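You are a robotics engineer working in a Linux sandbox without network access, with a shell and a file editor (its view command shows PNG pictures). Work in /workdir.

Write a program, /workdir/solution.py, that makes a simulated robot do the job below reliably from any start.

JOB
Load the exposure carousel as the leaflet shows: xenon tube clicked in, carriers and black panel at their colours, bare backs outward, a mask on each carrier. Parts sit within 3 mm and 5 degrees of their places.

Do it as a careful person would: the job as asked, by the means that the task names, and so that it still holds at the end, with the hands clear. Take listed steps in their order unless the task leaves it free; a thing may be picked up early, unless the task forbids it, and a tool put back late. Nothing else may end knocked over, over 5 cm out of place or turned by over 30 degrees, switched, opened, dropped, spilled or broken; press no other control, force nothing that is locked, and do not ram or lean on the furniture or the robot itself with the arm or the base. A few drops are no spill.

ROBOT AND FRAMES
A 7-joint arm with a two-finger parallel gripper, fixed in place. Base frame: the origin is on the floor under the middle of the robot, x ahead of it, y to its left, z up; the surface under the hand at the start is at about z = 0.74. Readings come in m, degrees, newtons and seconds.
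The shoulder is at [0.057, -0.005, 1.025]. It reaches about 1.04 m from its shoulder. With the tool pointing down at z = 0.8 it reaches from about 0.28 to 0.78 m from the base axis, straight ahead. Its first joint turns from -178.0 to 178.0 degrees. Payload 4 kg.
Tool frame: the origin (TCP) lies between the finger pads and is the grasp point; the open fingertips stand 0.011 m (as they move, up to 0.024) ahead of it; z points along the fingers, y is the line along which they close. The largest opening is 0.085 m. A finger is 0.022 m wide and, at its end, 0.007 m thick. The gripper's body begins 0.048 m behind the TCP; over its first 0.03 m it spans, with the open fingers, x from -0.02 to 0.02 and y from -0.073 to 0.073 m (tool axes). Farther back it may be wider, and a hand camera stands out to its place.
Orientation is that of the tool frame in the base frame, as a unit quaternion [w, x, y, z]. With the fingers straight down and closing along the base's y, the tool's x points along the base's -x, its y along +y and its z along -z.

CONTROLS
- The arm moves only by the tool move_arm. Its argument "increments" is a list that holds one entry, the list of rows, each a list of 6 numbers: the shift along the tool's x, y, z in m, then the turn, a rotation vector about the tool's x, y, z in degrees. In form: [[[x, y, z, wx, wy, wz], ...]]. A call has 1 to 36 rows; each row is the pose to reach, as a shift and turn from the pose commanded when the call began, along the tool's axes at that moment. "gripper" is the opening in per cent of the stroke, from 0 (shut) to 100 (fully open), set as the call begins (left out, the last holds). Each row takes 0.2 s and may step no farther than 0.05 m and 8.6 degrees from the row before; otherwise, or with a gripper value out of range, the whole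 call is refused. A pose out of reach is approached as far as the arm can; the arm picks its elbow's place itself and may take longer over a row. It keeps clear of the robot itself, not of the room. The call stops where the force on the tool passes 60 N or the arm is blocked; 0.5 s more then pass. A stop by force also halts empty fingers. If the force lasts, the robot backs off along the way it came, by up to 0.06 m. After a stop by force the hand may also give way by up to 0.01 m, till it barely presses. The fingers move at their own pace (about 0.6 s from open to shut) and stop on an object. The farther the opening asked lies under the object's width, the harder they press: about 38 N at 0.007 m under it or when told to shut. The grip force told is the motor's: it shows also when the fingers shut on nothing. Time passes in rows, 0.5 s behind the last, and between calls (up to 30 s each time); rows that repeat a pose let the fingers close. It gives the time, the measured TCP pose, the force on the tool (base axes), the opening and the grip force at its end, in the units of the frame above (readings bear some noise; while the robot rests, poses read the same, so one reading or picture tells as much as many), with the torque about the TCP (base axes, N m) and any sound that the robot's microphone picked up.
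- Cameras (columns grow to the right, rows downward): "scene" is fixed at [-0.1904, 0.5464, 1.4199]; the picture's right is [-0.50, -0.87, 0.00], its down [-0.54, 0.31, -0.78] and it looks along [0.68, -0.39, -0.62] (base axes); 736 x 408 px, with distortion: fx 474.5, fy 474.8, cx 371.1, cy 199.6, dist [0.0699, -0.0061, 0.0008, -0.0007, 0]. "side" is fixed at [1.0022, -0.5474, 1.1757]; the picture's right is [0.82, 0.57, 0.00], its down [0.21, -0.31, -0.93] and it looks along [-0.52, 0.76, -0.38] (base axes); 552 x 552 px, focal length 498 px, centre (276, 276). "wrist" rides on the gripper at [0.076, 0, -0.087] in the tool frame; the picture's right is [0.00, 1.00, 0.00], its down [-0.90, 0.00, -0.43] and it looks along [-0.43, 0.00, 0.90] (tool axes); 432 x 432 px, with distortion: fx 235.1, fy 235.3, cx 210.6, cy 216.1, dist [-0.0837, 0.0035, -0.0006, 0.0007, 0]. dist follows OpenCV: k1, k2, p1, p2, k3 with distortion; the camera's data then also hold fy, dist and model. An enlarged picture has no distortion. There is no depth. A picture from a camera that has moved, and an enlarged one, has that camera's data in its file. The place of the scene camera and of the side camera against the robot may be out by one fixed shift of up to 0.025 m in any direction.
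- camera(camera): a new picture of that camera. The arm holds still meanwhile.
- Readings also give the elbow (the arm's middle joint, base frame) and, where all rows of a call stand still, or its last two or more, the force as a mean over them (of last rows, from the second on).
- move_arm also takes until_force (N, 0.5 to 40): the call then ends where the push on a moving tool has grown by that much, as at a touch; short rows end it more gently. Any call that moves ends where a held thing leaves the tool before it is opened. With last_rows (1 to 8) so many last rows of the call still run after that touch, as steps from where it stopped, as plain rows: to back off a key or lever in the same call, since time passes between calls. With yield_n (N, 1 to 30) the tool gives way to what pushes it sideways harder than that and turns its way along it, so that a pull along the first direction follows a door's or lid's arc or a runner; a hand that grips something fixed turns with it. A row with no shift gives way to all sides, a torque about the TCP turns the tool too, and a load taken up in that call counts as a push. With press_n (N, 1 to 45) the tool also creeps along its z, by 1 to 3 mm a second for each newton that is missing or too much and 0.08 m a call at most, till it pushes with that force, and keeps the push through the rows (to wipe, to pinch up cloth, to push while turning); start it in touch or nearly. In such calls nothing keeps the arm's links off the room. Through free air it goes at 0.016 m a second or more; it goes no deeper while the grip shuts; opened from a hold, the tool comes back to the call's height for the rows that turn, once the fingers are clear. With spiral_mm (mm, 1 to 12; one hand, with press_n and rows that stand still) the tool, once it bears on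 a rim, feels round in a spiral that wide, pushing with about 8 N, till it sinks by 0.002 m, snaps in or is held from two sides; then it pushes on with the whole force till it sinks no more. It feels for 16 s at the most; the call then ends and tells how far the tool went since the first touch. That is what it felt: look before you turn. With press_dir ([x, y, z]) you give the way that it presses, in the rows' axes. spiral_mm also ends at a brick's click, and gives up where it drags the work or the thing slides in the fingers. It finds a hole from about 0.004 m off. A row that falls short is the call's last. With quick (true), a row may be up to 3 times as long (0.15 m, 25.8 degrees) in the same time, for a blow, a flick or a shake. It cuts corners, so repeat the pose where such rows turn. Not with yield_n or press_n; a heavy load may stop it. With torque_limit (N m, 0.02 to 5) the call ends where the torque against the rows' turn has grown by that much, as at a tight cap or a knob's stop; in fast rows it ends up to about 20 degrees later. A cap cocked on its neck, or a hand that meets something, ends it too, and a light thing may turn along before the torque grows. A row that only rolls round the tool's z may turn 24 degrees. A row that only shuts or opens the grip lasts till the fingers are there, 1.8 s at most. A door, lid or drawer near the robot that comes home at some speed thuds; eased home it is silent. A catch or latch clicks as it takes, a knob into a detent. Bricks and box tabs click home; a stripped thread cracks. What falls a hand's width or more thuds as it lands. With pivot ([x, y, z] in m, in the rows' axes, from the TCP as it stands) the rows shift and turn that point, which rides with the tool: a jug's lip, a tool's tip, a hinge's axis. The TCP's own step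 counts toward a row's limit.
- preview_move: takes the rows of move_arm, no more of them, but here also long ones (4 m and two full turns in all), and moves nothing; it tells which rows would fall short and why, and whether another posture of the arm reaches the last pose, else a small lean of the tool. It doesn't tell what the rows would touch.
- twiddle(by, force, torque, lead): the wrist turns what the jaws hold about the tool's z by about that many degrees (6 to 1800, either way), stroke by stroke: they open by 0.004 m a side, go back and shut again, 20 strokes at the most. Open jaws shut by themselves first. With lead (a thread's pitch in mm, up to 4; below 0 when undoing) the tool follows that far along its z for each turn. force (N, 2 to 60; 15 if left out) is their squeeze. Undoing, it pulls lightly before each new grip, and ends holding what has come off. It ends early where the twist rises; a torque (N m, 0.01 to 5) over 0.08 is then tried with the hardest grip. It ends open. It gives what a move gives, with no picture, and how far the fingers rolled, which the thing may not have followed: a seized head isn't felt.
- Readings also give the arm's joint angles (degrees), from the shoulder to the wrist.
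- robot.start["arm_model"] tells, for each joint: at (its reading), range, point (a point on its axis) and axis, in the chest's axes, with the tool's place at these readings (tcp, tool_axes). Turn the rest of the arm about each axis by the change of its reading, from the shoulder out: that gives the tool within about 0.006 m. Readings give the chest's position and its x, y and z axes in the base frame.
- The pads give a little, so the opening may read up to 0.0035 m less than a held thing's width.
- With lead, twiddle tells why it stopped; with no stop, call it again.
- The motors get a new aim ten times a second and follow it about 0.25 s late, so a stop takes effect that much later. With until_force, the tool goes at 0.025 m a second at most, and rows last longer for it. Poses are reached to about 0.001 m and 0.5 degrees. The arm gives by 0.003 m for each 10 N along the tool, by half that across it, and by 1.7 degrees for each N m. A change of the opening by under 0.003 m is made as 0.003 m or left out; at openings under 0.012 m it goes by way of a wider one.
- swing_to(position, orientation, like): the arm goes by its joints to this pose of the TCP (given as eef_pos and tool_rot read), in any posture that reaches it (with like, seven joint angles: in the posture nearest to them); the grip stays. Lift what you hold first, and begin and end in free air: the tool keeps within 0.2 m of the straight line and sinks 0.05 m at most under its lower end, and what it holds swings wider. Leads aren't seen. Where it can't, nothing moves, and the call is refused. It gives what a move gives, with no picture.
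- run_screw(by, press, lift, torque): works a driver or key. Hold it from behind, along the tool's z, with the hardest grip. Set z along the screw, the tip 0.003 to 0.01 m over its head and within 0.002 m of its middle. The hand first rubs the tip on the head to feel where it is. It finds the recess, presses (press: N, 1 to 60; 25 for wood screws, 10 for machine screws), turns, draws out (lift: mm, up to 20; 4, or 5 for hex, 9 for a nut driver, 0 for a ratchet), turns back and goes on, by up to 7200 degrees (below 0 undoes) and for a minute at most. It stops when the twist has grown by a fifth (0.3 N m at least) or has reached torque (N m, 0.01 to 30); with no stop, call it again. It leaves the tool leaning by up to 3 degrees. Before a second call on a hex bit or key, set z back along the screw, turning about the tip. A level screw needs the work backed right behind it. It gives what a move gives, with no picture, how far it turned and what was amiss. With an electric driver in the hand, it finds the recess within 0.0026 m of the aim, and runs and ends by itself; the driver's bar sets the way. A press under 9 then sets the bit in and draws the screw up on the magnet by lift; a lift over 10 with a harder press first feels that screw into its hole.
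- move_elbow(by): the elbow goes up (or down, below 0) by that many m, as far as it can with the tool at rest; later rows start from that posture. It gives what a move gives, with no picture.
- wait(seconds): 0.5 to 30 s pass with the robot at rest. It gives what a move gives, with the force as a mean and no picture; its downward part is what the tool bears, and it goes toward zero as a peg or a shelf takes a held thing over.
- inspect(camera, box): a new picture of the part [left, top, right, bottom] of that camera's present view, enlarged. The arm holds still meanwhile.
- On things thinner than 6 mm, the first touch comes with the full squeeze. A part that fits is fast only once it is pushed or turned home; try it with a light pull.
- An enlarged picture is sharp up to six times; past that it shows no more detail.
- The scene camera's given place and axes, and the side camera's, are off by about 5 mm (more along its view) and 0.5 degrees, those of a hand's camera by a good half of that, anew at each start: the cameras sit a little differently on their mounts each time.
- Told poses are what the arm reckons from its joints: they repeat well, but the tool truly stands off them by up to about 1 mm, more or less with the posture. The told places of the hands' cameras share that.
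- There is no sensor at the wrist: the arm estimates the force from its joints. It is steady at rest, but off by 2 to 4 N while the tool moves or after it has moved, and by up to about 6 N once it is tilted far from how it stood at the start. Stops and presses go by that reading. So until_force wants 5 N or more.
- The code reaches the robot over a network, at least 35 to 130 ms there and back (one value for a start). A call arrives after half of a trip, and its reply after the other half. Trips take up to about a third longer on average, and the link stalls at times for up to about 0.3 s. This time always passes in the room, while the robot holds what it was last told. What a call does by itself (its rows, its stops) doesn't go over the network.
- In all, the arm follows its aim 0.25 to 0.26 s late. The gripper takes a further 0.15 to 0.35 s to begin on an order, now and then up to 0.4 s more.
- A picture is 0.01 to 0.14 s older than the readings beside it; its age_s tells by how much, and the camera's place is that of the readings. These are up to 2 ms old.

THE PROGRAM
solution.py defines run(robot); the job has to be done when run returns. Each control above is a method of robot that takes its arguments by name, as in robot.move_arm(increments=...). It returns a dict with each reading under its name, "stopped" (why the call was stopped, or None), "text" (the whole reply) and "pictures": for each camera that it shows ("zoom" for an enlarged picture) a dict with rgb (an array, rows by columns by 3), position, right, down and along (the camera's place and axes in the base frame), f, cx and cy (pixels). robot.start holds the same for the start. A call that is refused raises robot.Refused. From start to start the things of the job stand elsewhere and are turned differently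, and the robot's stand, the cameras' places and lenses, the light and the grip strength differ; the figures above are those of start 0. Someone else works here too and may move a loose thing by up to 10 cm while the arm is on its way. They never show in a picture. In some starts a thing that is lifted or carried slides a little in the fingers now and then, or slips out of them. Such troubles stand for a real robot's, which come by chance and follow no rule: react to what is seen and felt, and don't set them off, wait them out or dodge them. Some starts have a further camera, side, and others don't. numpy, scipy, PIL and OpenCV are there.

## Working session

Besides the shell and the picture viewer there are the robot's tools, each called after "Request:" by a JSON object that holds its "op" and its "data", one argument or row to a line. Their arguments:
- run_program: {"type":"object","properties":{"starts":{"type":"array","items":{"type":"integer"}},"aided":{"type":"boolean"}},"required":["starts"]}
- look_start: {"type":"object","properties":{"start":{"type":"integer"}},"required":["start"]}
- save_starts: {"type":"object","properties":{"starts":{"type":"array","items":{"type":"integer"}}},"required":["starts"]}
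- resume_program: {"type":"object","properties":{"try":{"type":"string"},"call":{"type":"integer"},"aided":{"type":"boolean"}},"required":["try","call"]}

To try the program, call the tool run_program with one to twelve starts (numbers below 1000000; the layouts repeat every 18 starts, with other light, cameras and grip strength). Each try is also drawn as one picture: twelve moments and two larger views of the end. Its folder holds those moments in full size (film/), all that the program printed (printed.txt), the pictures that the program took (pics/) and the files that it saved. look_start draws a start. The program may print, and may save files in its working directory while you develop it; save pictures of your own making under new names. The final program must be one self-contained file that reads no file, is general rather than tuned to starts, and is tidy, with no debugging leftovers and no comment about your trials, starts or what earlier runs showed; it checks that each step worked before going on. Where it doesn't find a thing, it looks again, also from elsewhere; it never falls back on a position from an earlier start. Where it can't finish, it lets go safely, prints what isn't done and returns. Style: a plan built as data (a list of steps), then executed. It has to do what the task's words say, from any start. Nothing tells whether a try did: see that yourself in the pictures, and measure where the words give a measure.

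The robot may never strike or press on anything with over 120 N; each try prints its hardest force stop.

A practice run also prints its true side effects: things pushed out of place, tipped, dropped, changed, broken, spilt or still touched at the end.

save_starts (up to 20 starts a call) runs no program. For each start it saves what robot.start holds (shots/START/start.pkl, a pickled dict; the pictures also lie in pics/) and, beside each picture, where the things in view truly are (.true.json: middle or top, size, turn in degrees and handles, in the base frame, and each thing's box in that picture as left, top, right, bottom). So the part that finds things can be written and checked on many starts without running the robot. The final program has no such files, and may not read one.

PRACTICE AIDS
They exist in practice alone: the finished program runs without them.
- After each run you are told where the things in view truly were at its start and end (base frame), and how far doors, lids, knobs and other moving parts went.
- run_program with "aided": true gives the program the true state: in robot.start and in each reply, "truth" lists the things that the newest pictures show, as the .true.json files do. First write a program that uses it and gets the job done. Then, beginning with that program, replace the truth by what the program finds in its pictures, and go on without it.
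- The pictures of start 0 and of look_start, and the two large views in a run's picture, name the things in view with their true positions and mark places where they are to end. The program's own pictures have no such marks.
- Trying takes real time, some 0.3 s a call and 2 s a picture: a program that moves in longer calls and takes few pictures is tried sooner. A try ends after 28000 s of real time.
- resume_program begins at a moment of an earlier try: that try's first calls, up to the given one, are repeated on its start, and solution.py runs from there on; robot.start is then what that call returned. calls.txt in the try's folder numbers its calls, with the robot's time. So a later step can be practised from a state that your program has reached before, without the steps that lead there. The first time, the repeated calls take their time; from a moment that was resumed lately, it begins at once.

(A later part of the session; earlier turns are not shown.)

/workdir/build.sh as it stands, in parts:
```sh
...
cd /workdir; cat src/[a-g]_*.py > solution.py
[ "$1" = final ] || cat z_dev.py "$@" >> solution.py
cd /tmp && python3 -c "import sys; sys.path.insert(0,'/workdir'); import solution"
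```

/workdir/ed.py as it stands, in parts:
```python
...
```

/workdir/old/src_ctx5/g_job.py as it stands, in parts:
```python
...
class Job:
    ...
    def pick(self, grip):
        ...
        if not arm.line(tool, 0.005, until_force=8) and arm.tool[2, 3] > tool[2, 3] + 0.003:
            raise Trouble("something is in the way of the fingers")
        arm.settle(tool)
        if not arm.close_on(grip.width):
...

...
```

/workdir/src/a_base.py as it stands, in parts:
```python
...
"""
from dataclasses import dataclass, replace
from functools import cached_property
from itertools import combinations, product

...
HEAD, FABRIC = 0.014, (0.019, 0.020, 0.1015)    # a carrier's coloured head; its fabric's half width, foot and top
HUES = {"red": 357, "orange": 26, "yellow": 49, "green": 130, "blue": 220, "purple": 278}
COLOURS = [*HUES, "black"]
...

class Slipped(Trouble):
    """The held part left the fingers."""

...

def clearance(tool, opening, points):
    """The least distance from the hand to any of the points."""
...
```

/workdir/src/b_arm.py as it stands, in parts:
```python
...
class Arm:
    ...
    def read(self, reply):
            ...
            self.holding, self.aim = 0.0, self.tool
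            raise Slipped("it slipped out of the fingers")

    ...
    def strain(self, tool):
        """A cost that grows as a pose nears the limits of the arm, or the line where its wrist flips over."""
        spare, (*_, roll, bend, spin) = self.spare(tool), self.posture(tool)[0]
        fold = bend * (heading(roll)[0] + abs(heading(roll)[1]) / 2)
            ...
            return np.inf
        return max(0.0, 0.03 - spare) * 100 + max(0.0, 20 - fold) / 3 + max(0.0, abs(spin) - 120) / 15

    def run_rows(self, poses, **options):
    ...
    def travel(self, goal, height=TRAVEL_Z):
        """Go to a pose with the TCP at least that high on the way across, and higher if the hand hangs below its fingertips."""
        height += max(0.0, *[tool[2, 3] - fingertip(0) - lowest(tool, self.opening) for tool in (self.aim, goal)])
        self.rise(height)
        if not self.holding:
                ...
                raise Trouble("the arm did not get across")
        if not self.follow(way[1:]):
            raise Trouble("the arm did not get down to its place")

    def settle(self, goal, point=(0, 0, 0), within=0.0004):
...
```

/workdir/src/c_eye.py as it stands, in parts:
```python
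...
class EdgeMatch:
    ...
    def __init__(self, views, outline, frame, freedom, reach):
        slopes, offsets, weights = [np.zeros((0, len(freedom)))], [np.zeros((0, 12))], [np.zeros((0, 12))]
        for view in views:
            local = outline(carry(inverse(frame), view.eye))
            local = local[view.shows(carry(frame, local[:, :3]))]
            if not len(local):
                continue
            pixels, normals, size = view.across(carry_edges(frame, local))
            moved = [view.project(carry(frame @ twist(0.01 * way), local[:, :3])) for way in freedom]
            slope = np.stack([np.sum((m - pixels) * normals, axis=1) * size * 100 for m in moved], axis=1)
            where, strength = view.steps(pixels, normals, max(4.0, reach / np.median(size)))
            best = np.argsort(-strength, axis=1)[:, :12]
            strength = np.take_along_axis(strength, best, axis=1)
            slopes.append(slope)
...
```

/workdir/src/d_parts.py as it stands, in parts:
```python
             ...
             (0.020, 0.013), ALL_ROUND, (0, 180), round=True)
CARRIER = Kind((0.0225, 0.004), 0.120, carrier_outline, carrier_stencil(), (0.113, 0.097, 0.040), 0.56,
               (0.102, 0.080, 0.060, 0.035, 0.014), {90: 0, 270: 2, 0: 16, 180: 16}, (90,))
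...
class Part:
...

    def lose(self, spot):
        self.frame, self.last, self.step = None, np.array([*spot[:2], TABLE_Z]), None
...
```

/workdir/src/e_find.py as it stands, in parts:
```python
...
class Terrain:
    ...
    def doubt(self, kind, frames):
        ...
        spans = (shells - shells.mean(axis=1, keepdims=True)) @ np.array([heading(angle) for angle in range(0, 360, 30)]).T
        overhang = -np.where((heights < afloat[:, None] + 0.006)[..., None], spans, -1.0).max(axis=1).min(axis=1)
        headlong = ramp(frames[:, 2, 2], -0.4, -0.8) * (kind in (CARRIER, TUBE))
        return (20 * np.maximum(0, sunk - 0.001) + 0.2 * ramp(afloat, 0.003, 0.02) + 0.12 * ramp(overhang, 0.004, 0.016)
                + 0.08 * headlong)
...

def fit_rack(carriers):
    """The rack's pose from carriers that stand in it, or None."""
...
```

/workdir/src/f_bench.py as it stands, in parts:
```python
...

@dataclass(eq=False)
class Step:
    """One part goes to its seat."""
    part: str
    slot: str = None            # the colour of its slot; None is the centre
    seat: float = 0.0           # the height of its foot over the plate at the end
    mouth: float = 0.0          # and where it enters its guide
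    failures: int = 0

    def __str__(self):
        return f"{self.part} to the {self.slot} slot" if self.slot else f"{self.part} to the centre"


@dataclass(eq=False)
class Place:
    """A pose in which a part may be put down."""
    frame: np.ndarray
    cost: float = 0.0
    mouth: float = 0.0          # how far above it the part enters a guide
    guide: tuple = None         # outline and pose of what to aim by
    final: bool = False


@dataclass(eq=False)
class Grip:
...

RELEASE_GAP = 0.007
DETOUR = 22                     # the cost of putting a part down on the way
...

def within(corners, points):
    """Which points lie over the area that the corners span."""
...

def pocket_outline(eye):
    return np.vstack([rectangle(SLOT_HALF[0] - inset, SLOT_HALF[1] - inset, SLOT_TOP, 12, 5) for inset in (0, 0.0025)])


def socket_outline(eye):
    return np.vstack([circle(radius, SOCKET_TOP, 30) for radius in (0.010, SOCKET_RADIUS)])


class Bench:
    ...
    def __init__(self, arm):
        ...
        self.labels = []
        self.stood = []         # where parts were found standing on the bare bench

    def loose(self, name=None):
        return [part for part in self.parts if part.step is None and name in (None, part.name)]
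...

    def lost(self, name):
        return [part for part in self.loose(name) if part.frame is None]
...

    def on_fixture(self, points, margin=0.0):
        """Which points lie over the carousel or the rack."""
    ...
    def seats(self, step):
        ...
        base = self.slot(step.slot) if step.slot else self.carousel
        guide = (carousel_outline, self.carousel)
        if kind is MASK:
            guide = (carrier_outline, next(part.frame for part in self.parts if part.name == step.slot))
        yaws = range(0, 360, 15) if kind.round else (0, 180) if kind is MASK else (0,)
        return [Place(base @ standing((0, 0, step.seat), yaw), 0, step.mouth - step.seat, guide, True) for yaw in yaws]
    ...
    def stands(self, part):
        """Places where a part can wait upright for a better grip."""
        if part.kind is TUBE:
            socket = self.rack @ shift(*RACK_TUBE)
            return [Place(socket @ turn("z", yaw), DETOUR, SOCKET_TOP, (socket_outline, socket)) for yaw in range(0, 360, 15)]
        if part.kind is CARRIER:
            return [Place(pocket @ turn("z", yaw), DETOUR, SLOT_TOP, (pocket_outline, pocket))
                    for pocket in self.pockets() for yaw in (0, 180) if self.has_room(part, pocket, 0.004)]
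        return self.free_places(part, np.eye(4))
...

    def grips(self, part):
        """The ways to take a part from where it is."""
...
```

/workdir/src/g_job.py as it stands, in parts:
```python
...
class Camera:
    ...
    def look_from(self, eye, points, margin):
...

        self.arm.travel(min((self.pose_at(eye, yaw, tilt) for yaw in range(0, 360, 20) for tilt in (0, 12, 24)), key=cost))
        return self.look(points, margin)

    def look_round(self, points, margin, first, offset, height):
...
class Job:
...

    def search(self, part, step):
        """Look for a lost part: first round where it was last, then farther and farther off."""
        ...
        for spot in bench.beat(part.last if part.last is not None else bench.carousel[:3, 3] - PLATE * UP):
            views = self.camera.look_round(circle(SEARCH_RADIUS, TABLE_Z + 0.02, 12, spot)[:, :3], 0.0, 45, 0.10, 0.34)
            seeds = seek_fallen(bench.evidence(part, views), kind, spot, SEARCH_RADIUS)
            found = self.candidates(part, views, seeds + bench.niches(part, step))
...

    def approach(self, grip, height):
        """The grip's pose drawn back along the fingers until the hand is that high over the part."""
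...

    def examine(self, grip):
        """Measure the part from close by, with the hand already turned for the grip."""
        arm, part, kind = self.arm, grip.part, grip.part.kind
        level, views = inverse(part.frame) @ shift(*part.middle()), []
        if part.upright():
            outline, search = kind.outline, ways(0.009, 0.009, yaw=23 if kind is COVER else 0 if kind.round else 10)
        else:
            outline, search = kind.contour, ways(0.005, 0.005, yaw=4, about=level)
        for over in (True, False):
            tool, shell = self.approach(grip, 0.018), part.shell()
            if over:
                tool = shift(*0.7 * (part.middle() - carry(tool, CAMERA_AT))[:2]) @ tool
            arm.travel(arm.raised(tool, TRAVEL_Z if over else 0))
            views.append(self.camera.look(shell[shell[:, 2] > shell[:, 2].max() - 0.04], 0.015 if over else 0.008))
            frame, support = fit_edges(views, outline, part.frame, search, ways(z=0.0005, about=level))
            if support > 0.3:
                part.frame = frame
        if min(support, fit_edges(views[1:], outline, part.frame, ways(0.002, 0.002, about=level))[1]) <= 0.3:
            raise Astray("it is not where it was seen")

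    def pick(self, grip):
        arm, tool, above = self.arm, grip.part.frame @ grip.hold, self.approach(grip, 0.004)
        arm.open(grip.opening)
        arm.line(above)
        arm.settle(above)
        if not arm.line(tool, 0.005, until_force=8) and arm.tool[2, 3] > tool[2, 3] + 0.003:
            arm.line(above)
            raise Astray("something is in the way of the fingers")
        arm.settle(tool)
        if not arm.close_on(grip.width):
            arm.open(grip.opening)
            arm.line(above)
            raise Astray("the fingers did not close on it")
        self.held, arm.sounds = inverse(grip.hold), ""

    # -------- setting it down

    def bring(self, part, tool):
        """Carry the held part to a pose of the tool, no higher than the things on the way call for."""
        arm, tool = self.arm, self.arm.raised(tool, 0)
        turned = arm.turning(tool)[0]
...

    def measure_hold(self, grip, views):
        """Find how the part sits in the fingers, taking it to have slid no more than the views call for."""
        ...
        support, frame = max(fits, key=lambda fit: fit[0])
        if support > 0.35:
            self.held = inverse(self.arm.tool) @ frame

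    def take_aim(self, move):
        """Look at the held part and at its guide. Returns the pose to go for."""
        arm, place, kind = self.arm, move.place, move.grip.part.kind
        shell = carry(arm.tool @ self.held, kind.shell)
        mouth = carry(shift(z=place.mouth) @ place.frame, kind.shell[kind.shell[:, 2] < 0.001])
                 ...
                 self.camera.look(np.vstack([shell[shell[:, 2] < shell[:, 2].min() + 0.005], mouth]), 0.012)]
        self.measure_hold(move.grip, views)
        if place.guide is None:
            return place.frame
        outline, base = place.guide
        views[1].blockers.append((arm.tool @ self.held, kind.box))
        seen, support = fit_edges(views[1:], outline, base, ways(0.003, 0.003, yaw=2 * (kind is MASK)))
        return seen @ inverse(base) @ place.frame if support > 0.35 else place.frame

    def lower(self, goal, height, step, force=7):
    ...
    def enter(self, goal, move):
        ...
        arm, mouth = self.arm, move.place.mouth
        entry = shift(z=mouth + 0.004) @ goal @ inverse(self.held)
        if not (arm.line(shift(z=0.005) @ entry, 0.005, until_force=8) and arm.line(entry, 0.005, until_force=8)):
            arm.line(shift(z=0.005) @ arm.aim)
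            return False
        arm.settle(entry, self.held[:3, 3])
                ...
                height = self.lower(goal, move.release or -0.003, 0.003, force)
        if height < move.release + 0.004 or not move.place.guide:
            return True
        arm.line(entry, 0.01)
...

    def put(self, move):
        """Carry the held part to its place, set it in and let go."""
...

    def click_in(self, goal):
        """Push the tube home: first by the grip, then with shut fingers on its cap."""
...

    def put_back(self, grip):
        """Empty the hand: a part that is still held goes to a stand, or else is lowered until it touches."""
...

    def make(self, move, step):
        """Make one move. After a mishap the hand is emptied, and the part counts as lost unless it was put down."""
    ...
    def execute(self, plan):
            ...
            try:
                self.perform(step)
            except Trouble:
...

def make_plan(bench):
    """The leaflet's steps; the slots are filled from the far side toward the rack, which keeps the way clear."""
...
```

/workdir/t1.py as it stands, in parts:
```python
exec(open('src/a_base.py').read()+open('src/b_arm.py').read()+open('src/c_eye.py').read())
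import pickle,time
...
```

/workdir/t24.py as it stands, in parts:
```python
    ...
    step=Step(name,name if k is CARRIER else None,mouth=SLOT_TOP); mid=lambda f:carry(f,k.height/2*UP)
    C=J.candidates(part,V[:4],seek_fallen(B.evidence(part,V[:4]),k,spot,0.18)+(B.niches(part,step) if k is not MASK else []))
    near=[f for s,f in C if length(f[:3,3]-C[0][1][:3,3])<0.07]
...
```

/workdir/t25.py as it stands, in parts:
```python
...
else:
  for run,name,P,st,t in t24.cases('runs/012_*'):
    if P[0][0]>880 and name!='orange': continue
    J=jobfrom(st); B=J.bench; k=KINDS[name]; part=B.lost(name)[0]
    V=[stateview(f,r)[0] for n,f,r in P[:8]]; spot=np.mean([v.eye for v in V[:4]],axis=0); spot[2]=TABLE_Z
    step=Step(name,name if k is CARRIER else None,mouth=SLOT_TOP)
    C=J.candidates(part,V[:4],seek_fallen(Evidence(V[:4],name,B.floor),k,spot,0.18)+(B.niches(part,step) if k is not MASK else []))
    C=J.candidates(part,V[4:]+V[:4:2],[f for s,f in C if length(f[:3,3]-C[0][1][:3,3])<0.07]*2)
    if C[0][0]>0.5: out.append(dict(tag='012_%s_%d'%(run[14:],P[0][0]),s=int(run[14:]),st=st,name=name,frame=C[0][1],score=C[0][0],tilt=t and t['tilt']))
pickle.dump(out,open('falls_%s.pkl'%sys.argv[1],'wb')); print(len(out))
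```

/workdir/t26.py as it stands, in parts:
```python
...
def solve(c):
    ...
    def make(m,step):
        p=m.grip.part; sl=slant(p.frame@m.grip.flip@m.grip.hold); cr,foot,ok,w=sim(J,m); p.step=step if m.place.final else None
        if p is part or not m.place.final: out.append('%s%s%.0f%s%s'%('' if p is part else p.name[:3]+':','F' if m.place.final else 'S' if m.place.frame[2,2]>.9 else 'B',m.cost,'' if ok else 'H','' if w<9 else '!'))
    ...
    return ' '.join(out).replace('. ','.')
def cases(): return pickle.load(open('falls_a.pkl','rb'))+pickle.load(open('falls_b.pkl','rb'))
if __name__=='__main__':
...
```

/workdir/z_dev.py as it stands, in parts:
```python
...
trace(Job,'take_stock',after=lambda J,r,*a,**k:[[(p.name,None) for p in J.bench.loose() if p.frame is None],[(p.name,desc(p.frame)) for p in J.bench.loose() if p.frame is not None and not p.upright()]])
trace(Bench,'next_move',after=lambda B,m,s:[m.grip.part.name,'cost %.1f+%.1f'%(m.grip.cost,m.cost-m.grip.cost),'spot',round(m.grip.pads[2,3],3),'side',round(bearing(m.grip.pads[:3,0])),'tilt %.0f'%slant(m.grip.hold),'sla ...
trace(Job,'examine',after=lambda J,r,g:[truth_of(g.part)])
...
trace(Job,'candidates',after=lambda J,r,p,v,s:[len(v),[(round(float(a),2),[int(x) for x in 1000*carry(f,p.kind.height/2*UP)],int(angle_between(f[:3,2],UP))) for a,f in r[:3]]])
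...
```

```bash
cd /workdir && python3 - <<'E'
from ed import *
edit('src/a_base.py',
('from dataclasses import dataclass, replace\n','from contextlib import contextmanager\nfrom dataclasses import dataclass, replace\n'),
('from itertools import combinations, product','from itertools import combinations, islice, product'),
('''class Slipped(Trouble):''','''class Blocked(Trouble):
    """The hand met something on its way down."""


class Slipped(Trouble):'''),
('''def clearance(tool, opening, points):''','''def overhang(tool, opening):
    """How far a slanted hand hangs below the level of upright fingertips."""
    return max(0.0, tool[2, 3] - fingertip(0) - lowest(tool, opening))


def clearance(tool, opening, points):'''))
edit('src/b_arm.py',
('''        spare, (*_, roll, bend, spin) = self.spare(tool), self.posture(tool)[0]''','''        spare, (azimuth, *_, roll, bend, spin) = self.spare(tool), self.posture(tool)[0]'''),
('''        return max(0.0, 0.03 - spare) * 100 + max(0.0, 20 - fold) / 3 + max(0.0, abs(spin) - 120) / 15
''','''        return np.maximum(0.0, [100 * (0.03 - spare), (20 - fold) / 3, (abs(spin) - 120) / 15, (abs(azimuth) - 98) / 2]).sum()

    def lifting(self, tool):
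        """A cost that grows as the way up from a pose has to bend toward the shoulder."""
        return 400 * max(0.0, -self.spare(shift(z=max(0.0, TRAVEL_Z - tool[2, 3])) @ tool))
'''),
('''        height += max(0.0, *[tool[2, 3] - fingertip(0) - lowest(tool, self.opening) for tool in (self.aim, goal)])
''','''        height += max(overhang(tool, self.opening) for tool in (self.aim, goal))
'''),
('''        if not self.follow(way[1:]):
            raise Trouble("the arm did not get down to its place")
''','''        self.descend(way[1:])

    def descend(self, poses):
        """Come down through the poses; among the things on the bench, slowly and ready to stop at a touch."""
        if poses and not self.follow(poses, **{"until_force": 15} if poses[-1][2, 3] < TRAVEL_Z - 0.001 else {}):
            raise Blocked("the hand did not get down to its place")
'''))
edit('src/e_find.py',('overhang = -np.where','unborne = -np.where'),('ramp(overhang, 0.004','ramp(unborne, 0.004'),
('''def fit_rack(carriers):''','''def tipped(views, part):
    """The pose of a carrier in a holder as the views show it: leaning to either side, upright, or else as it was."""
    upright = standing(part.frame[:3, 3], bearing(part.frame[:3, 0]))
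    leans = np.arange(-8, 9, 2)
    scores = Evidence(views, part.name).match(HEAD_STENCIL, np.array([part.frame] + [upright @ turn("x", lean) for lean in leans]))
    if scores.max() < max(0.45, scores[0] + 0.15):
        return part.frame
    lean = leans[scores[1:].argmax()]
    return upright @ turn("x", np.sign(lean) * LEAN if abs(lean) > 3 else 0)


def fit_rack(carriers):'''))
edit('src/a_base.py',('''HUES = {''','''LEAN = 6.0                      # how far a carrier can lean in a holder
HUES = {'''))
edit('src/d_parts.py',('CARRIER = Kind((0.0225, 0.004), 0.120, carrier_outline, carrier_stencil(), (0.113, 0.097, 0.040), 0.56,','CARRIER = Kind((0.0225, 0.004), 0.120, carrier_outline, carrier_stencil(), (0.113, 0.097, 0.040), 0.59,'),
('''    def lose(self, spot):''','''    def approach(self, tool, opening, height):
        """The tool's pose drawn up, in the plane of the pads, until the hand is that high over the part."""
        way = UP - tool[2, 1] * tool[:3, 1]
        return shift(*way * (self.shell()[:, 2].max() + height - lowest(tool, opening)) / way[2]) @ tool

    def lose(self, spot):'''))

f='src/f_bench.py'
block(f,'RELEASE_GAP = 0.007','def within(','''@dataclass(eq=False)
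class Drag:
    """Shut fingers, pressed on a lying part, draw it along."""
    part: Part
    tool: np.ndarray
    way: np.ndarray
    cost: float


RELEASE_GAP = 0.007
DETOUR = 22                     # the cost of putting a part down, or of dragging it, on the way
RISK = 200                      # the cost of a move in which the hand may well brush something


def crowding(gap):
    """The cost of a small gap between the hand and other things."""
    return np.inf if gap < -0.003 else np.interp(gap, (0.0008, 0.0025, 0.006), (16, 3.5, 0)) + RISK * (gap < 0.0008)


def price(move):
    return move.cost if move else np.inf


''')
edit(f,('''def socket_outline(eye):
    return np.vstack([circle(radius, SOCKET_TOP, 30) for radius in (0.010, SOCKET_RADIUS)])
''','''def rack_outline(eye):
    pocket = np.vstack([rectangle(SLOT_HALF[0] - inset, SLOT_HALF[1] - inset, SLOT_TOP, 6, 4) for inset in (0, 0.0025)])
    return np.vstack([carry_edges(shift(*place), pocket) for place in RACK_PLACES]
                     + [circle(radius, SOCKET_TOP, 24, RACK_TUBE) for radius in (0.010, SOCKET_RADIUS)])
'''),
('''def pocket_outline(eye):
    return np.vstack([rectangle(SLOT_HALF[0] - inset, SLOT_HALF[1] - inset, SLOT_TOP, 12, 5) for inset in (0, 0.0025)])


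''',''),
('''    guide: tuple = None         # outline and pose of what to aim by
''','''    guide: tuple = None         # outline and pose of what to aim by, and how far from there to look for it
'''),
('''        self.stood = []         # where parts were found standing on the bare bench
''','''        self.stood = []         # where parts were found standing on the bare bench
        self.bumps = []         # poses on the way to which the hand met something
'''),
('''        guide = (carousel_outline, self.carousel)
''','''        guide = (carousel_outline, self.carousel, ways(0.003, 0.003))
'''),
('''next(part.frame for part in self.parts if part.name == step.slot))
''','''next(part.frame for part in self.parts if part.name == step.slot), ways(0.003, 0.003, yaw=2))
'''),
('''        if part.kind is TUBE:
            socket = self.rack @ shift(*RACK_TUBE)
            return [Place(socket @ turn("z", yaw), DETOUR, SOCKET_TOP, (socket_outline, socket)) for yaw in range(0, 360, 15)]
        if part.kind is CARRIER:
            return [Place(pocket @ turn("z", yaw), DETOUR, SLOT_TOP, (pocket_outline, pocket))
''','''        guide = (rack_outline, self.rack, ways(0.008, 0.008, yaw=2))
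        if part.kind is TUBE:
            return [Place(self.rack @ standing((*RACK_TUBE, 0), yaw), DETOUR, SOCKET_TOP, guide) for yaw in range(0, 360, 15)]
        if part.kind is CARRIER:
            return [Place(pocket @ turn("z", yaw), DETOUR, SLOT_TOP, guide)
'''),
('''    def on_fixture(self''','''    def in_holder(self, part, holders):
        return part.frame is not None and part.frame[2, 2] > 0.98 and any(
            length(part.frame[:3, 3] - holder[:3, 3]) < 0.005 for holder in holders)

    def shift_rack(self, rack):
        """Take the rack, with what stands in it, to be at that pose."""
        for part in self.parts:
            if self.in_holder(part, self.pockets() + [self.rack @ shift(*RACK_TUBE)]):
                part.frame = rack @ inverse(self.rack) @ part.frame
        self.rack = rack

    def blockers(self, *but):
        return [(part.frame, part.kind.box) for part in self.parts if part.frame is not None and part not in but]

    def on_fixture(self'''))
block(f,'    def grips(self, part):',None,'''    def wariness(self, tool):
        """The cost of going again where the hand has met something."""
        return DETOUR * sum(length(bump[:3, 3] - tool[:3, 3]) < 0.015 and abs(bump[:3, 1] @ tool[:3, 1]) > 0.9 for bump in self.bumps)

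    def grips(self, part):
        """The ways to take a part from where it is."""
        kind, things = part.kind, self.obstacles(part)
        things = things[np.abs(on_plane(things - part.middle())) < 0.3]
        for flip, (pads, width, cost), tilt in product(kind.flips, kind.pinches(part.upright()), np.arange(-180, 180, 7.5)):
            start, hold = part.frame @ flip, grip_frame(pads, width, tilt)
            tool = start @ hold
            if slant(tool) > 62 or clearance(hold, width + 0.008, kind.shell) < 0.003:
                continue
            cost += slant(tool) / 20 + abs(tilt) / 20 + self.wariness(tool) + self.arm.strain(tool)
            cost += self.arm.strain(shift(z=0.04) @ tool) + self.arm.lifting(tool)
            if not np.isfinite(cost):
                continue
            bite = PAD * abs(tool[2, 2]) + 0.011 * abs(tool[2, 0])
            options = []
            for back, gap in product((0.0, bite - 0.005, bite - 0.0026), (0.016, RELEASE_GAP)):
                eased = shift(z=back) @ tool
                room = min(clearance(eased, width + gap, things), lowest(eased, width) - TABLE_Z)
                if abs(tool[2, 1]) > 0.05:
                    room = min(room, clearance(part.approach(eased, width, 0.018), width + gap, things))
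                options.append((crowding(room) + 700 * back + (gap < 0.01), back, gap))
                if room > 0.006:
                    break
            extra, back, gap = min(options)
            if np.isfinite(extra):
                yield Grip(part, flip, inverse(start) @ shift(z=back) @ tool, pads, width, width + gap, cost + extra)

    def best_move(self, grips, places, best=None):
        """The cheapest pair of a grip and a place, unless the given move is cheaper."""
        least = min((place.cost for place in places), default=np.inf)
        things = {part: self.obstacles(part) for part in {grip.part for grip in grips}}
        for grip, place in product(sorted(grips, key=lambda grip: grip.cost), places):
            if grip.cost + least >= price(best):
                break
            tool = place.frame @ grip.hold
            if slant(tool) > 62:
                continue
            cost = grip.cost + place.cost + slant(tool) / 20 + self.arm.strain(shift(z=place.mouth + 0.015) @ tool)
            if cost < price(best):
                cost += self.arm.lifting(tool) + 12 * self.out_of_sight(grip, place)
            slides = place.final and grip.part.kind is MASK
            for release in np.arange(0.024, 0.075, 0.006) if slides else (0.0,):
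                if cost + 150 * release >= price(best):
                    break
                last = shift(z=release) @ tool
                room = min(clearance(last, grip.width + RELEASE_GAP, things[grip.part]), lowest(last, grip.width) - TABLE_Z)
                total = cost + 150 * release + crowding(room)
                if total < price(best):
                    best = Move(grip, place, release, total)
        return best

    def out_of_sight(self, grip, place):
        """Whether other parts would hide the foot of the held part from the camera, over its guide."""
        held = shift(z=place.mouth + 0.025) @ place.frame
        eye, foot = carry(held @ grip.hold, CAMERA_AT), held[None, :3, 3]
        return bool(place.guide) and any(hidden_by(*blocker, eye, foot)[0] for blocker in self.blockers(grip.part))

    def drags(self, part):
        """Ways to draw a part that lies about flat into the open, the most promising first."""
        kind, things, shell = part.kind, self.obstacles(part), part.shell()
        if abs(part.frame[2, 2 if kind is COVER else 1]) < 0.85:
            return
        things = things[np.abs(on_plane(things - part.middle())) < 0.35]
        above = things[things[:, 2] > shell[:, 2].min() + 0.003]
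        nearest, tallest = cKDTree(above[:, :2]), cKDTree(np.vstack([things[things[:, 2] > CARRY_Z, :2], [0, 0]]))
        outline = shell + 0.002 * unit(part.middle() - shell)
        borne, ends = within(outline, above), []
        axis = bearing(part.frame[:3, 2])
        for angle in range(0, 360, 180 if kind in (TUBE, CYLINDER) else 30):
            for reach in np.arange(0.01, 0.115, 0.01):
                way = reach * heading(axis + angle)
                under = within(outline + way, above)
                if (under & ~borne).any() or not within(self.ground(), part.middle() + way):
                    break
                spots = (shell + way)[:, :2]
                room = np.minimum(nearest.query(spots)[0], 0.025).mean() + np.minimum(tallest.query(spots)[0], 0.1).mean() / 2
                ends += [(room - reach / 20, shift(*way))] * int(reach > 0.015)
        touches = []
        for spot, yaw, tilt in product(np.linspace(0.012, kind.height - 0.012, 1 + int(kind.height / 0.025)),
                                       range(0, 360, 30), (0, 20, -20, 40, -40)):
            tool = shift(*carry(part.frame, spot * UP) + min(kind.half[1], kind.height / 2) * UP) @ pointing_down(yaw, tilt)
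            tool = shift(z=0.011 * abs(tool[2, 0])) @ tool @ shift(z=-fingertip(0))
            cost = abs(tilt) / 10 + self.wariness(tool) + self.arm.strain(tool) + self.arm.lifting(tool)
            if np.isfinite(cost) and clearance(tool, 0, things) > 0.003:
                touches.append((cost, tool))
        for _, end in distinct([end for _, end in ends], np.array([room for room, _ in ends]), (0, 0, 0), 0.025):
            def skew(tool):
                lead = on_plane(carry(tool, fingertip(0) * UP) - part.middle()) / on_plane(unit(end[:3, 3]))
                return 200 * abs(lead.imag) + 100 * max(0.0, 0.01 - lead.real)

            for cost, tool in sorted(((cost + skew(tool), tool) for cost, tool in touches), key=lambda touch: touch[0]):
                if all(clearance(row, 0, things) > 0.003 and np.isfinite(self.arm.strain(row)) for row in between(tool, end @ tool, 0.012)):
                    yield Drag(part, tool, end[:3, 3], DETOUR + cost)
                    break

    @contextmanager
    def supposing(self, frames):
        """Let some parts be elsewhere for a while."""
        before = {part: part.frame for part in frames}
        for part in frames:
            part.frame = frames[part]
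        yield
        for part in frames:
            part.frame = before[part]

    def cheapest(self, parts, step, halts):
        """The first move of the cheapest way to carry one of the parts to the step's seat, with the cost of the whole way, or None.

        halts make the places where a part may be put down on the way, those nearest to the end first.
        """
        grips = {part: list(self.grips(part)) for part in parts}
        seats = [seat for seat in self.seats(step) if step.part not in COLOURS or self.has_room(parts[0], seat.frame, 0.001)]
        move = self.best_move(sum(grips.values(), []), seats)
        for level, part in product(range(len(halts)), parts):
            places = halts[level](part) if seats and grips[part] and price(move) > DETOUR * (level + 1) else []
            for _ in range(8):
                first = self.best_move(grips[part], places, move)
                if first is move:
                    break
                places.remove(first.place)
                with self.supposing({part: first.place.frame}):
                    rest = price(self.cheapest([part], step, halts[:level]))
                if first.cost + rest < price(move):
                    move = replace(first, cost=first.cost + rest)
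                    if rest < DETOUR * (level + 1):
                        break
        return move

    def easiest(self, parts, step):
        """The first move of the cheapest way to the step's seat, which may begin with a drag, or None."""
        halts = (self.stands, self.beds)
        move = self.cheapest(parts, step, halts)
        for part in parts if price(move) > 2 * DETOUR else []:
            for drag in islice(self.drags(part), 6):
                if drag.cost + DETOUR < price(move):
                    with self.supposing({part: self.set_flat(part.kind, shift(*drag.way) @ part.frame)}):
                        cost = drag.cost + price(self.cheapest([part], step, halts))
                    move = replace(drag, cost=cost) if cost < price(move) else move
        return move

    def clearing(self, part, step):
        """A move that takes a loaded carrier back to the rack, if without a few of them a fallen part can be got at."""
        masked = [other.step.slot for other in self.parts if other.kind is MASK and other.step]
        near = [other for other in self.parts if other.kind is CARRIER and other.step and other.name not in masked
                and length(other.middle() - part.middle()) < 0.16]
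        near.sort(key=lambda other: length(other.middle() - part.middle()))
        for group in [*combinations(near[:4], 1), *combinations(near[:4], 2), *combinations(near[:4], 3)]:
            with self.supposing(dict.fromkeys(group)):
                helps = price(self.easiest([part], step)) < RISK
            move = self.best_move(list(self.grips(group[0])), self.stands(group[0])) if helps else None
            if price(move) < RISK:
                return move
        return None

    def next_move(self, step):
        """The next move for a step. A part that has fallen onto a fixture goes before its fellows; a risky move comes last."""
        parts = [part for part in self.loose(step.part) if part.frame is not None]
        if not parts:
            raise Trouble(f"the {step.part} is not in sight")
        for group in [[part] for part in parts if self.on_fixture(part.middle(), 0.04) and len(parts) > 1] + [parts]:
            move = self.easiest(group, step)
            if price(move) >= RISK:
                move = self.clearing(group[0], step) or move
            if price(move) < RISK:
                return move
        if not (move and step.failures):
            raise Trouble(f"no grip gets at the {step.part}")
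        return move
''')
E
grep -n "def distinct" -A8 src/e_find.py; cat t14.py
```

```text
148:def distinct(frames, scores, points, apart):
149-    """(score, pose) pairs, best first, without those that put the points close to where a better one has them."""
150-    places, kept = np.array([carry(frame, points).ravel() for frame in frames]), []
151-    for i in np.argsort(-scores):
152-        if (np.linalg.norm(places[kept] - places[i], axis=1) > apart).all():
153-            kept.append(i)
154-    return [(scores[i], frames[i]) for i in kept]
155-
156-
from show import *
COL=dict(red=(0,0,255),orange=(0,140,255),yellow=(0,200,200),green=(0,180,0),blue=(255,0,0),purple=(200,0,160),black=(0,0,0),mask=(200,200,0))
def sim(J,m):
    B=J.bench; p=m.grip.part; p.frame=p.frame@m.grip.flip; A=J.arm; A.aim=p.frame@m.grip.hold; A.joints=A.posture(A.aim)[0]; J.held=inverse(m.grip.hold)
    tool=shift(z=m.place.mouth+0.025)@m.place.frame@m.grip.hold
    if p.kind is MASK and m.place.final: tool=shift(*-0.05*heading(bearing(tool[:3,0])))@tool
    tool=A.raised(tool,0)
    turned=A.turning(tool)[0]; body=np.vstack([hand_points(m.grip.width),carry(J.held,p.kind.shell)]); body=np.vstack([body@turned(x).T for x in np.linspace(0,1,7)])
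    c=B.route(p,body,A.aim[:3,3],tool[:3,3]); foot=(c[::2,2]+body[:,2].min()-.74)*1000
    R=[]; A.run_rows=lambda poses,**o:R.extend(poses) or setattr(A,'aim',poses[-1]) or True
    A.rise(c[0,2]); c[0]=A.aim[:3,3]; ok=A.thread(c,tool); worst=max(A.strain(r) for r in R) if R else 0
    p.frame=m.place.frame
    return c,foot,ok,worst
if __name__=='__main__':
  ims=[]
  for s in (5,6,7,9):
    st=[r for n,t,f,r in pics(f'runs/010_start{s}') if 'examine' in t][0]['state']; st.pop('ground',None); J=jobfrom(st,s); B=J.bench
    o=B.obstacles(); a=np.full((520,520,3),255,np.uint8); ims.append(a); px=lambda p:(int((p[0]-0.03)*600),int((0.73-p[1])*600)); [cv2.circle(a,px(q),0,(150,150,150)) for q in o]; t=time.time()
    for step in make_plan(B):
        m=B.next_move(step); c,foot,ok,w=sim(J,m); m.grip.part.step=step
        print(step.part[:3],'%.0f'%m.cost,foot.round().astype(int).tolist(),'' if ok else 'HIGH','' if w<5 else 'w%.0f'%w,'' if m.place.final else 'STAGE',end=' ')
        for k in range(0,len(c),2): cv2.line(a,px(c[k]),px(c[k+1]),COL.get(step.part,(255,0,255)),1 if foot[k//2]<80 else 2,cv2.LINE_AA)
    print(round(time.time()-t))
  montage(ims,2,'m1.png')
```

```bash
cd /workdir && python3 - <<'E'
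from ed import *
f='src/g_job.py'
edit(f,('''        self.arm.travel(min((self.pose_at(eye, yaw, tilt) for yaw in range(0, 360, 20) for tilt in (0, 12, 24)), key=cost))
        return self.look(points, margin)
''','''        tools = [min((self.pose_at(eye, yaw, tilt) for tilt in (0, 12, 24)), key=cost) for yaw in range(0, 360, 20)]
        for tool in sorted(tools, key=cost)[:6:2]:
            with suppress(Trouble):
                self.arm.travel(tool)
                break
        return self.look(points, margin)
'''),
('''    def search(self, part, step):''','''    def take_note(self, views):
        """Follow the rack, which may have slid, and the carriers in holders, which may have been tipped."""
        bench = self.bench
        rack, support = fit_edges(views, rack_outline, bench.rack, ways(0.012, 0.012, yaw=3))
        if support > 0.4 and np.abs(carry(inverse(bench.rack) @ rack, RACK_PLACES_3D) - RACK_PLACES_3D).max() > 0.003:
            bench.shift_rack(rack)
        for part in bench.parts:
            if part.kind is CARRIER and bench.in_holder(part, bench.holders()):
                part.frame = tipped(views, part)
                part.step = part.step if part.upright() else None

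    def look_over(self, spot):
        views = self.camera.look_round(circle(SEARCH_RADIUS, TABLE_Z + 0.02, 12, spot)[:, :3], 0.0, 45, 0.10, 0.34)
        self.take_note(views)
        return views

    def search(self, part, step):'''),
('''            views = self.camera.look_round(circle(SEARCH_RADIUS, TABLE_Z + 0.02, 12, spot)[:, :3], 0.0, 45, 0.10, 0.34)
            seeds''','''            views = self.look_over(spot)
            seeds'''))
edit(f,('np.abs(carry(inverse(bench.rack) @ rack, RACK_PLACES_3D) - RACK_PLACES_3D).max() > 0.003','max(length(carry(rack, end) - carry(bench.rack, end)) for end in ((0.1, 0, 0), (-0.1, 0, 0))) > 0.003'))
block(f,'    def approach(self, grip, height):','    def measure_hold(','''    def examine(self, grip):
        """Measure the part from close by, with the hand already turned for the grip."""
        arm, part, kind = self.arm, grip.part, grip.part.kind
        level, views = inverse(part.frame) @ shift(*part.middle()), []
        if part.upright():
            outline, search = kind.outline, ways(0.009, 0.009, yaw=23 if kind is COVER else 0 if kind.round else 10)
        else:
            outline, search = kind.contour, ways(0.005, 0.005, yaw=4, about=level)
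        roomy = clearance(part.approach(part.frame @ grip.hold, grip.width, 0.018), STROKE, self.bench.obstacles(part)) > 0.005
        arm.open(STROKE if roomy else grip.opening)
        for over in (True, False):
            tool, shell = part.approach(part.frame @ grip.hold, grip.width, 0.018), part.shell()
            if over:
                tool = shift(*0.7 * (part.middle() - carry(tool, CAMERA_AT))[:2]) @ tool
            arm.travel(arm.raised(tool, TRAVEL_Z + overhang(tool, arm.opening) if over else 0))
            views.append(self.camera.look(shell[shell[:, 2] > shell[:, 2].max() - 0.04], 0.015 if over else 0.008))
            frame, support = fit_edges(views, outline, part.frame, search, ways(z=0.0005, about=level))
            if support > 0.3:
                part.frame = frame
        if min(support, fit_edges(views[1:], outline, part.frame, ways(0.002, 0.002, about=level))[1]) <= 0.3:
            raise Astray("it is not where it was seen")

    def pick(self, grip):
        arm, part, tool = self.arm, grip.part, grip.part.frame @ grip.hold
        above = part.approach(tool, grip.width, 0.004)
        arm.open(grip.opening)
        arm.descend([above])
        arm.settle(above)
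        if not arm.line(tool, 0.005, until_force=8) and arm.tool[2, 3] > tool[2, 3] + 0.003:
            arm.line(above)
            raise Blocked("something is in the way of the fingers")
        arm.settle(tool)
        if not arm.close_on(grip.width):
            arm.open(grip.opening)
            arm.line(above)
            raise Astray("the fingers did not close on it")
        self.held, arm.sounds = inverse(grip.hold), ""

    def drag(self, drag):
        arm = self.arm
        arm.open(0)
        arm.travel(shift(z=0.012) @ drag.tool)
        arm.line(shift(z=-0.005) @ drag.tool, 0.003, until_force=6)
        if arm.tool[2, 3] > drag.tool[2, 3] + 0.005:
            raise Blocked("something is in the way of the fingers")
        arm.line(shift(*drag.way) @ arm.aim, 0.006, press_n=10, press_dir=(-arm.aim[2, :3]).tolist())
        drag.part.lose(drag.part.middle() + drag.way)
        arm.rise(TRAVEL_Z)

    # -------- setting it down

    def bring(self, part, tool):
        """Carry the held part to a pose of the tool, no higher than the things on the way call for."""
        arm, tool = self.arm, self.arm.raised(tool, 0)
        turned = arm.turning(tool)[0]
        body = np.vstack([hand_points(arm.opening), carry(self.held, part.kind.shell)])
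        body = np.vstack([body @ turned(share).T for share in np.linspace(0, 1, 7)])
        corners = self.bench.route(part, body, arm.aim[:3, 3], tool[:3, 3])
        arm.rise(corners[0, 2])
        corners[0] = arm.aim[:3, 3]
        if arm.thread(corners, tool):
            arm.descend([tool])
        else:
            arm.travel(tool, self.bench.obstacles(part)[:, 2].max() + 2 * BERTH - body[:, 2].min())

''')
edit(f,('''        if support > 0.35:
            self.held = inverse(self.arm.tool) @ frame
''','''        if support > 0.35:
            self.held = inverse(self.arm.tool) @ frame
            grip.hold = inverse(self.held)
'''),
('''        self.measure_hold(move.grip, views)
        if place.guide is None:
            return place.frame
        outline, base = place.guide
        views[1].blockers.append((arm.tool @ self.held, kind.box))
        seen, support = fit_edges(views[1:], outline, base, ways(0.003, 0.003, yaw=2 * (kind is MASK)))
        return seen @ inverse(base) @ place.frame if support > 0.35 else place.frame
''','''        for view in views:
            view.blockers += self.bench.blockers(part, *[other for other in self.bench.parts if place.guide and other.frame is place.guide[1]])
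        self.measure_hold(move.grip, views)
        if place.guide is None:
            return place.frame
        outline, base, search = place.guide
        for view in views:
            view.blockers.append((arm.tool @ self.held, kind.box))
        seen, support = fit_edges(views[place.final:], outline, base, search)
        return seen @ inverse(base) @ place.frame if support > 0.35 else place.frame
'''),
('''        arm, place, kind = self.arm, move.place, move.grip.part.kind
''','''        arm, place, part, kind = self.arm, move.place, move.grip.part, move.grip.part.kind
'''),
('''        entry = shift(z=mouth + 0.004) @ goal @ inverse(self.held)
''','''        entry = shift(z=mouth + 0.004) @ goal @ inverse(self.held)
        if arm.spare(entry) < -0.012:
            raise Trouble("held like that, it can not be brought to its place")
'''),
('''        if height < move.release + 0.004 or not move.place.guide:
''','''        if height < move.release + 0.004:
'''))
block(f,'    def put(self, move):','    def click_in(','''    def set_in(self, move):
        """Carry the held part to its place and lower it, into its guide if there is one. Returns its pose."""
        arm, place, part = self.arm, move.place, move.grip.part
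        watch = shift(z=place.mouth + 0.025) @ place.frame @ inverse(self.held)
        if part.kind is MASK and place.final:
            watch = shift(*-0.05 * heading(bearing(watch[:3, 0]))) @ watch
        self.bring(part, watch)
        for nudges in NUDGES:
            goal = self.take_aim(move)
            if not place.guide:
                arm.line(shift(z=0.025) @ goal @ inverse(self.held))
                self.lower(goal, -0.003, 0.003)
                return goal
            if any(self.enter(goal @ shift(x / 1000, y / 1000), move) for x, y in nudges):
                return goal
            arm.line(arm.raised(watch, 0))
        raise Trouble("it does not go into its guide")

    def put(self, move):
        """Bring the held part to its place and let go. A carrier that only leans there is set straight."""
        arm, part, goal = self.arm, move.grip.part, move.place.frame
        if part.kind is CARRIER and self.bench.in_holder(part, [goal]) and part.frame[:3, 1] @ goal[:3, 1] > 0:
            arm.line(shift(z=0.002) @ goal @ inverse(self.held), 0.003, until_force=15)
            self.lower(goal, -0.002, 0.002)
        else:
            goal = self.set_in(move)
        if part.kind is TUBE and move.place.final:
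            self.click_in(goal)
        arm.open(move.grip.width + RELEASE_GAP)
        part.frame, self.held = goal, None
        arm.rise(TRAVEL_Z)

''')
block(f,'    def make(self, move, step):','def make_plan(','''    def transfer(self, move, step):
        part = move.grip.part
        part.frame, part.step = part.frame @ move.grip.flip, None
        self.examine(move.grip)
        self.pick(move.grip)
        self.put(move)
        if move.place.final:
            if not self.sits_right(part, part.frame):
                raise Astray("it is not at its seat")
            part.step = step

    def make(self, move, step):
        """Make one move. After a mishap the hand is emptied, and the part counts as lost unless it was put down."""
        arm, dragged = self.arm, isinstance(move, Drag)
        part = move.part if dragged else move.grip.part
        try:
            self.drag(move) if dragged else self.transfer(move, step)
        except Trouble as trouble:
            print(f"The {part.name}: {trouble}; looking again.")
            if isinstance(trouble, Astray):
                self.dismissed.append((part.name, part.middle()))
            if arm.holding:
                self.put_back(move.grip)
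                self.look_over(move.place.frame[:3, 3])
                return
            if isinstance(trouble, Blocked):
                self.bench.bumps.append(move.tool if dragged else part.frame @ move.grip.hold)
            part.lose(arm.tool[:3, 3] if isinstance(trouble, Slipped) else part.middle())
            self.let_go()

    def perform(self, step, plan):
        """Bring one part to its seat; after a mishap, look again and go on from what is there."""
        bench = self.bench
        for _ in range(TRIES):
            for part in bench.lost(step.part):
                self.search(part, step)
                seat = None if part.frame is None or part.kind is TUBE else bench.seat_at(part, step)
                if seat is not None and self.sits_right(part, seat):
                    part.frame, part.step = seat, step
            if step in bench.due(plan):
                self.make(bench.next_move(step), step)
            if step not in bench.due(plan):
                return
        raise Trouble(f"the {step.part} did not get to its seat")

    def execute(self, plan):
        """Work through the open steps. One that fails gets another go, with a fresh look, after the others of its kind."""
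        bench = self.bench
        while steps := bench.due(plan):
            step = min(steps, key=lambda step: step.failures)
            for part in bench.loose(step.part):
                if step.failures and part.frame is not None and not part.upright():
                    part.lose(part.middle())
            try:
                self.perform(step, plan)
            except Trouble:
                step.failures += 1
                if step.failures == GOES:
                    raise

    def review(self):
        """Check the carousel once more, and open the steps again that have come undone."""
        self.look_over(self.bench.carousel[:3, 3])
        for part in self.bench.parts:
            if part.kind in (COVER, MASK) and not self.sits_right(part, part.frame):
                part.lose(part.middle())


''')
block(f,'    def put_back(self, grip):','    def transfer(','''    def let_go(self):
        """Open fingers that press on something, and take the hand up."""
        if self.arm.holding or self.arm.squeeze > 3:
            self.arm.open(self.arm.opening + RELEASE_GAP)
        self.held = None
        self.arm.rise(TRAVEL_Z)

    def put_back(self, grip):
        """Empty the hand: the held part goes to a stand, or else is lowered onto the bench until it touches."""
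        arm, bench, part = self.arm, self.bench, grip.part
        with suppress(Trouble):
            move = bench.best_move([grip], bench.stands(part))
            if move and move.cost - grip.cost < RISK:
                return self.put(move)
        with suppress(Trouble):
            if arm.holding:
                lying = pose((arm.tool @ self.held)[:3, :3])
                self.set_in(Move(grip, bench.free_places(part, lying, 360)[0], 0.0, 0.0))
        part.lose(arm.tool[:3, 3])
        self.let_go()

''')
edit('src/a_base.py',('import contextmanager','import contextmanager, suppress'))
edit('src/f_bench.py',('''    def lost(self, name):''','''    def due(self, plan):
        """The open steps that may be taken now: the first one, and the others with that kind of part."""
        steps = self.open_steps(plan)
        return [step for step in steps if KINDS[step.part] is KINDS[steps[0].part]]

    def lost(self, name):'''))
E
grep -n "def make" -A22 src/g_job.py | head -30
```

```text
433:    def make(self, move, step):
434-        """Make one move. After a mishap the hand is emptied, and the part counts as lost unless it was put down."""
435-        arm, dragged = self.arm, isinstance(move, Drag)
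436-        part = move.part if dragged else move.grip.part
437-        try:
438-            self.drag(move) if dragged else self.transfer(move, step)
439-        except Trouble as trouble:
440-            print(f"The {part.name}: {trouble}; looking again.")
441-            if isinstance(trouble, Astray):
442-                self.dismissed.append((part.name, part.middle()))
443-            if arm.holding:
444-                self.put_back(move.grip)
445-                self.look_over(move.place.frame[:3, 3])
446-                return
447-            if isinstance(trouble, Blocked):
448-                self.bench.bumps.append(move.tool if dragged else part.frame @ move.grip.hold)
449-            part.lose(arm.tool[:3, 3] if isinstance(trouble, Slipped) else part.middle())
450-            self.let_go()
451-
452-    def perform(self, step, plan):
453-        """Bring one part to its seat; after a mishap, look again and go on from what is there."""
454-        bench = self.bench
455-        for _ in range(TRIES):
--
490:def make_plan(bench):
491-    """The leaflet's steps; the slots are filled from the far side toward the rack, which keeps the way clear."""
492-    def nearness(colour):
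493-        return -length(bench.slot(colour)[:3, 3] - bench.rack[:3, 3])
494-
495-    return [Step("tube", mouth=SOCKET_TOP),
```

```bash
cd /workdir && python3 - <<'E'
from ed import *
f='src/g_job.py'
edit(f,('''        if part.kind is CARRIER and self.bench.in_holder(part, [goal]) and part.frame[:3, 1] @ goal[:3, 1] > 0:
''','''        offset = inverse(goal) @ arm.tool @ self.held
        if part.kind is CARRIER and length(offset[:3, 3]) < 0.005 and offset[1, 1] > 0.98:
'''),
('views[place.final:]','views[1:] if place.final else views'),
('''            if isinstance(trouble, Astray):
                self.dismissed.append((part.name, part.middle()))
            if arm.holding:
                self.put_back(move.grip)
                self.look_over(move.place.frame[:3, 3])
                return
            if isinstance(trouble, Blocked):
                self.bench.bumps.append(move.tool if dragged else part.frame @ move.grip.hold)
            part.lose(arm.tool[:3, 3] if isinstance(trouble, Slipped) else part.middle())
            self.let_go()
''','''            if arm.holding:
                self.put_back(move.grip)
                self.look_over(move.place.frame[:3, 3])
                return
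            if isinstance(trouble, Astray):
                self.dismissed.append((part.name, part.middle()))
            elif self.held is None:
                self.bench.bumps.append(move.tool if dragged else part.frame @ move.grip.hold)
            part.lose(part.middle() if self.held is None else arm.tool[:3, 3])
            self.let_go()
'''),
('''            if arm.holding:
                lying = pose((arm.tool @ self.held)[:3, :3])
                self.set_in(Move(grip, bench.free_places(part, lying, 360)[0], 0.0, 0.0))
''','''            for place in bench.free_places(part, pose((arm.tool @ self.held)[:3, :3]), 360)[:1] if arm.holding else []:
                self.set_in(Move(grip, place, 0.0, 0.0))
'''),
('self.perform(step, plan)','self.perform(step)'),
('raise Blocked("something is in the way of the fingers")\n        arm.settle(tool)','raise Trouble("something is in the way of the fingers")\n        arm.settle(tool)'),
('raise Blocked("something','raise Trouble("something'))
block(f,'    def perform(self, step, plan):','    def execute(','''    def recover(self, step):
        """Search for the step's lost parts. One may turn out to have dropped into its seat."""
        for part in self.bench.lost(step.part):
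            self.search(part, step)
            seat = None if part.frame is None or part.kind is TUBE else self.bench.seat_at(part, step)
            if seat is not None and self.sits_right(part, seat):
                part.frame, part.step = seat, step

    def perform(self, step):
        """Bring one part to its seat; after a mishap, look again and go on from what is there."""
        while self.bench.ready(step):
            if step.moves >= TRIES * (step.failures + 1):
                raise Trouble(f"the {step.part} did not get to its seat")
            step.moves += 1
            self.recover(step)
            if self.bench.ready(step):
                self.make(self.bench.next_move(step), step)

''')
edit('src/b_arm.py',('raise Blocked(','raise Trouble('),('raise Slipped(','raise Trouble('))
edit('src/a_base.py',('''class Blocked(Trouble):
    """The hand met something on its way down."""


class Slipped(Trouble):
    """The held part left the fingers."""


''',''))
edit('src/f_bench.py',('''    def lost(self, name):''','''    def ready(self, step):
        """Whether a step is open, and the carrier that a mask goes on is in place."""
        return bool(self.open_steps([step])) and not (step.part == "mask" and self.loose(step.slot))

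    def lost(self, name):'''),
('''    failures: int = 0
''','''    moves: int = 0
    failures: int = 0
'''),
('''if other.kind is MASK and other.step]
''','''if other.kind is MASK and other.step] + [step.slot]
'''))
edit('z_dev.py',('''after=lambda B,m,s:[m.grip.part.name,''','''after=lambda B,m,s:['DRAG',m.part.name,round(m.cost,1),desc(m.tool),m.way] if isinstance(m,Drag) else [m.grip.part.name,'''),
("trace(Job,'review')","trace(Job,'review'); trace(Job,'drag'); trace(Job,'look_over',after=lambda J,r,s:[desc(J.bench.rack),[(p.name,truth_of(p)) for p in J.bench.parts if p.kind is CARRIER and p.frame is not None and not p.upright() and p.frame[2,2]>.98]])"))
edit('t26.py',('''        p=m.grip.part; sl=''','''        if isinstance(m,Drag): m.part.frame=B.set_flat(m.part.kind,shift(*m.way)@m.part.frame); out.append('D%.0f/%.0f'%(m.cost,1000*length(m.way))); return
        p=m.grip.part; sl='''),
("open('falls_b.pkl','rb'))","open('falls_b.pkl','rb'))+pickle.load(open('falls_c.pkl','rb'))"))
edit('t25.py',("Evidence(V[:4],name,B.floor)","B.evidence(part,V[:4])"),("t24.cases('runs/012_*'):","t24.cases(sys.argv[2]):"),("    if P[0][0]>880 and name!='orange': continue\n","    if not t or any(length(np.array(t['centre'])-c)<0.004 for c in seen) or t['tilt']<3 and name in COLOURS: continue\n    seen.append(np.array(t['centre']))\n"),("out=[]\n","out=[]; seen=[]\n"),
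("tag='012_%s_%d'%(run[14:],P[0][0])","tag='%s_%s_%d'%(run[5:8],run[14:],P[0][0])"),("    if C[0][0]>0.5: out","    print(run[5:],P[0][0],name,t['tilt'],'%.2f d%.0f'%(C[0][0],1000*length(carry(C[0][1],(0,0,k.height/2))-t['centre'])),end='; ',flush=True)\n    if C[0][0]>0.5 and length(carry(C[0][1],(0,0,k.height/2))-t['centre'])<0.008: out"))
E
./build.sh && (python3 t25.py c 'runs/013_*' > o2.txt 2>&1 &) ; python3 t14.py
```

```text
tub 0 [50]    cyl 12 [50, 130]    cov 0 [50, 95, 160]    gre 4 [50, 50, 50, 50, 51]    yel 6 [50, 50, 50, 51]    blu 3 [50, 50, 51]    red 9 [50, 51]    pur 3 [51]    bla 4 [50, 50, 50, 135]    ora 3 [51]    mas 6 [50, 155]    mas 6 [50, 50, 83, 83, 155]    mas 6 [50, 83, 155]    mas 6 [50, 83, 155]    mas 6 [50, 50, 83, 155]    mas 15 [54, 85, 139, 154]    17
tub 0 [50, 50]    cyl 12 [50, 130]    cov 4 [50, 76, 104, 159]    gre 5 [50, 50, 50, 58]    yel 6 [50, 50, 50, 51]    blu 4 [50, 50, 50, 51]    red 9 [50, 50, 57]    pur 3 [51]    bla 4 [50, 50, 51]    ora 3 [51]    mas 6 [50, 83, 155]    mas 6 [50, 83, 155]    mas 6 [50, 155]    mas 8 [50, 83, 155]    mas 12 [52, 57, 151]    mas 13 [51, 73, 89, 144] HIGH   15
tub 0 [50]    cyl 12 [50, 130]    cov 0 [50, 65, 95, 160]    gre 4 [50, 50, 50, 50, 51]    blu 6 [50, 50, 57]    yel 6 [50, 51]    pur 6 [51]    red 10 [51]    ora 3 [51]    bla 3 [50, 51]    mas 9 [50, 50, 50, 83, 149]    mas 6 [50, 50, 50, 83, 155]    mas 6 [50, 83, 155]    mas 6 [50, 83, 155]    mas 6 [50, 83, 155]    mas 6 [50, 50, 50, 83, 155]    17
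tub 0 [50]    cyl 12 [50, 130]    cov 3 [50, 71, 100, 159]    gre 6 [139, 60, 60, 60]    yel 6 [50, 50, 50, 50, 51]    blu 3 [50, 57]    red 11 [50, 50, 51]    pur 3 [51]    bla 5 [50, 50, 51]    ora 7 [50, 58]    mas 6 [50, 50, 155]    mas 6 [50, 50, 50, 83, 155]    mas 6 [50, 50, 83, 155]    mas 6 [50, 155]    mas 9 [50, 59, 154]    mas 9 [52, 52, 52, 85, 151]    17
```

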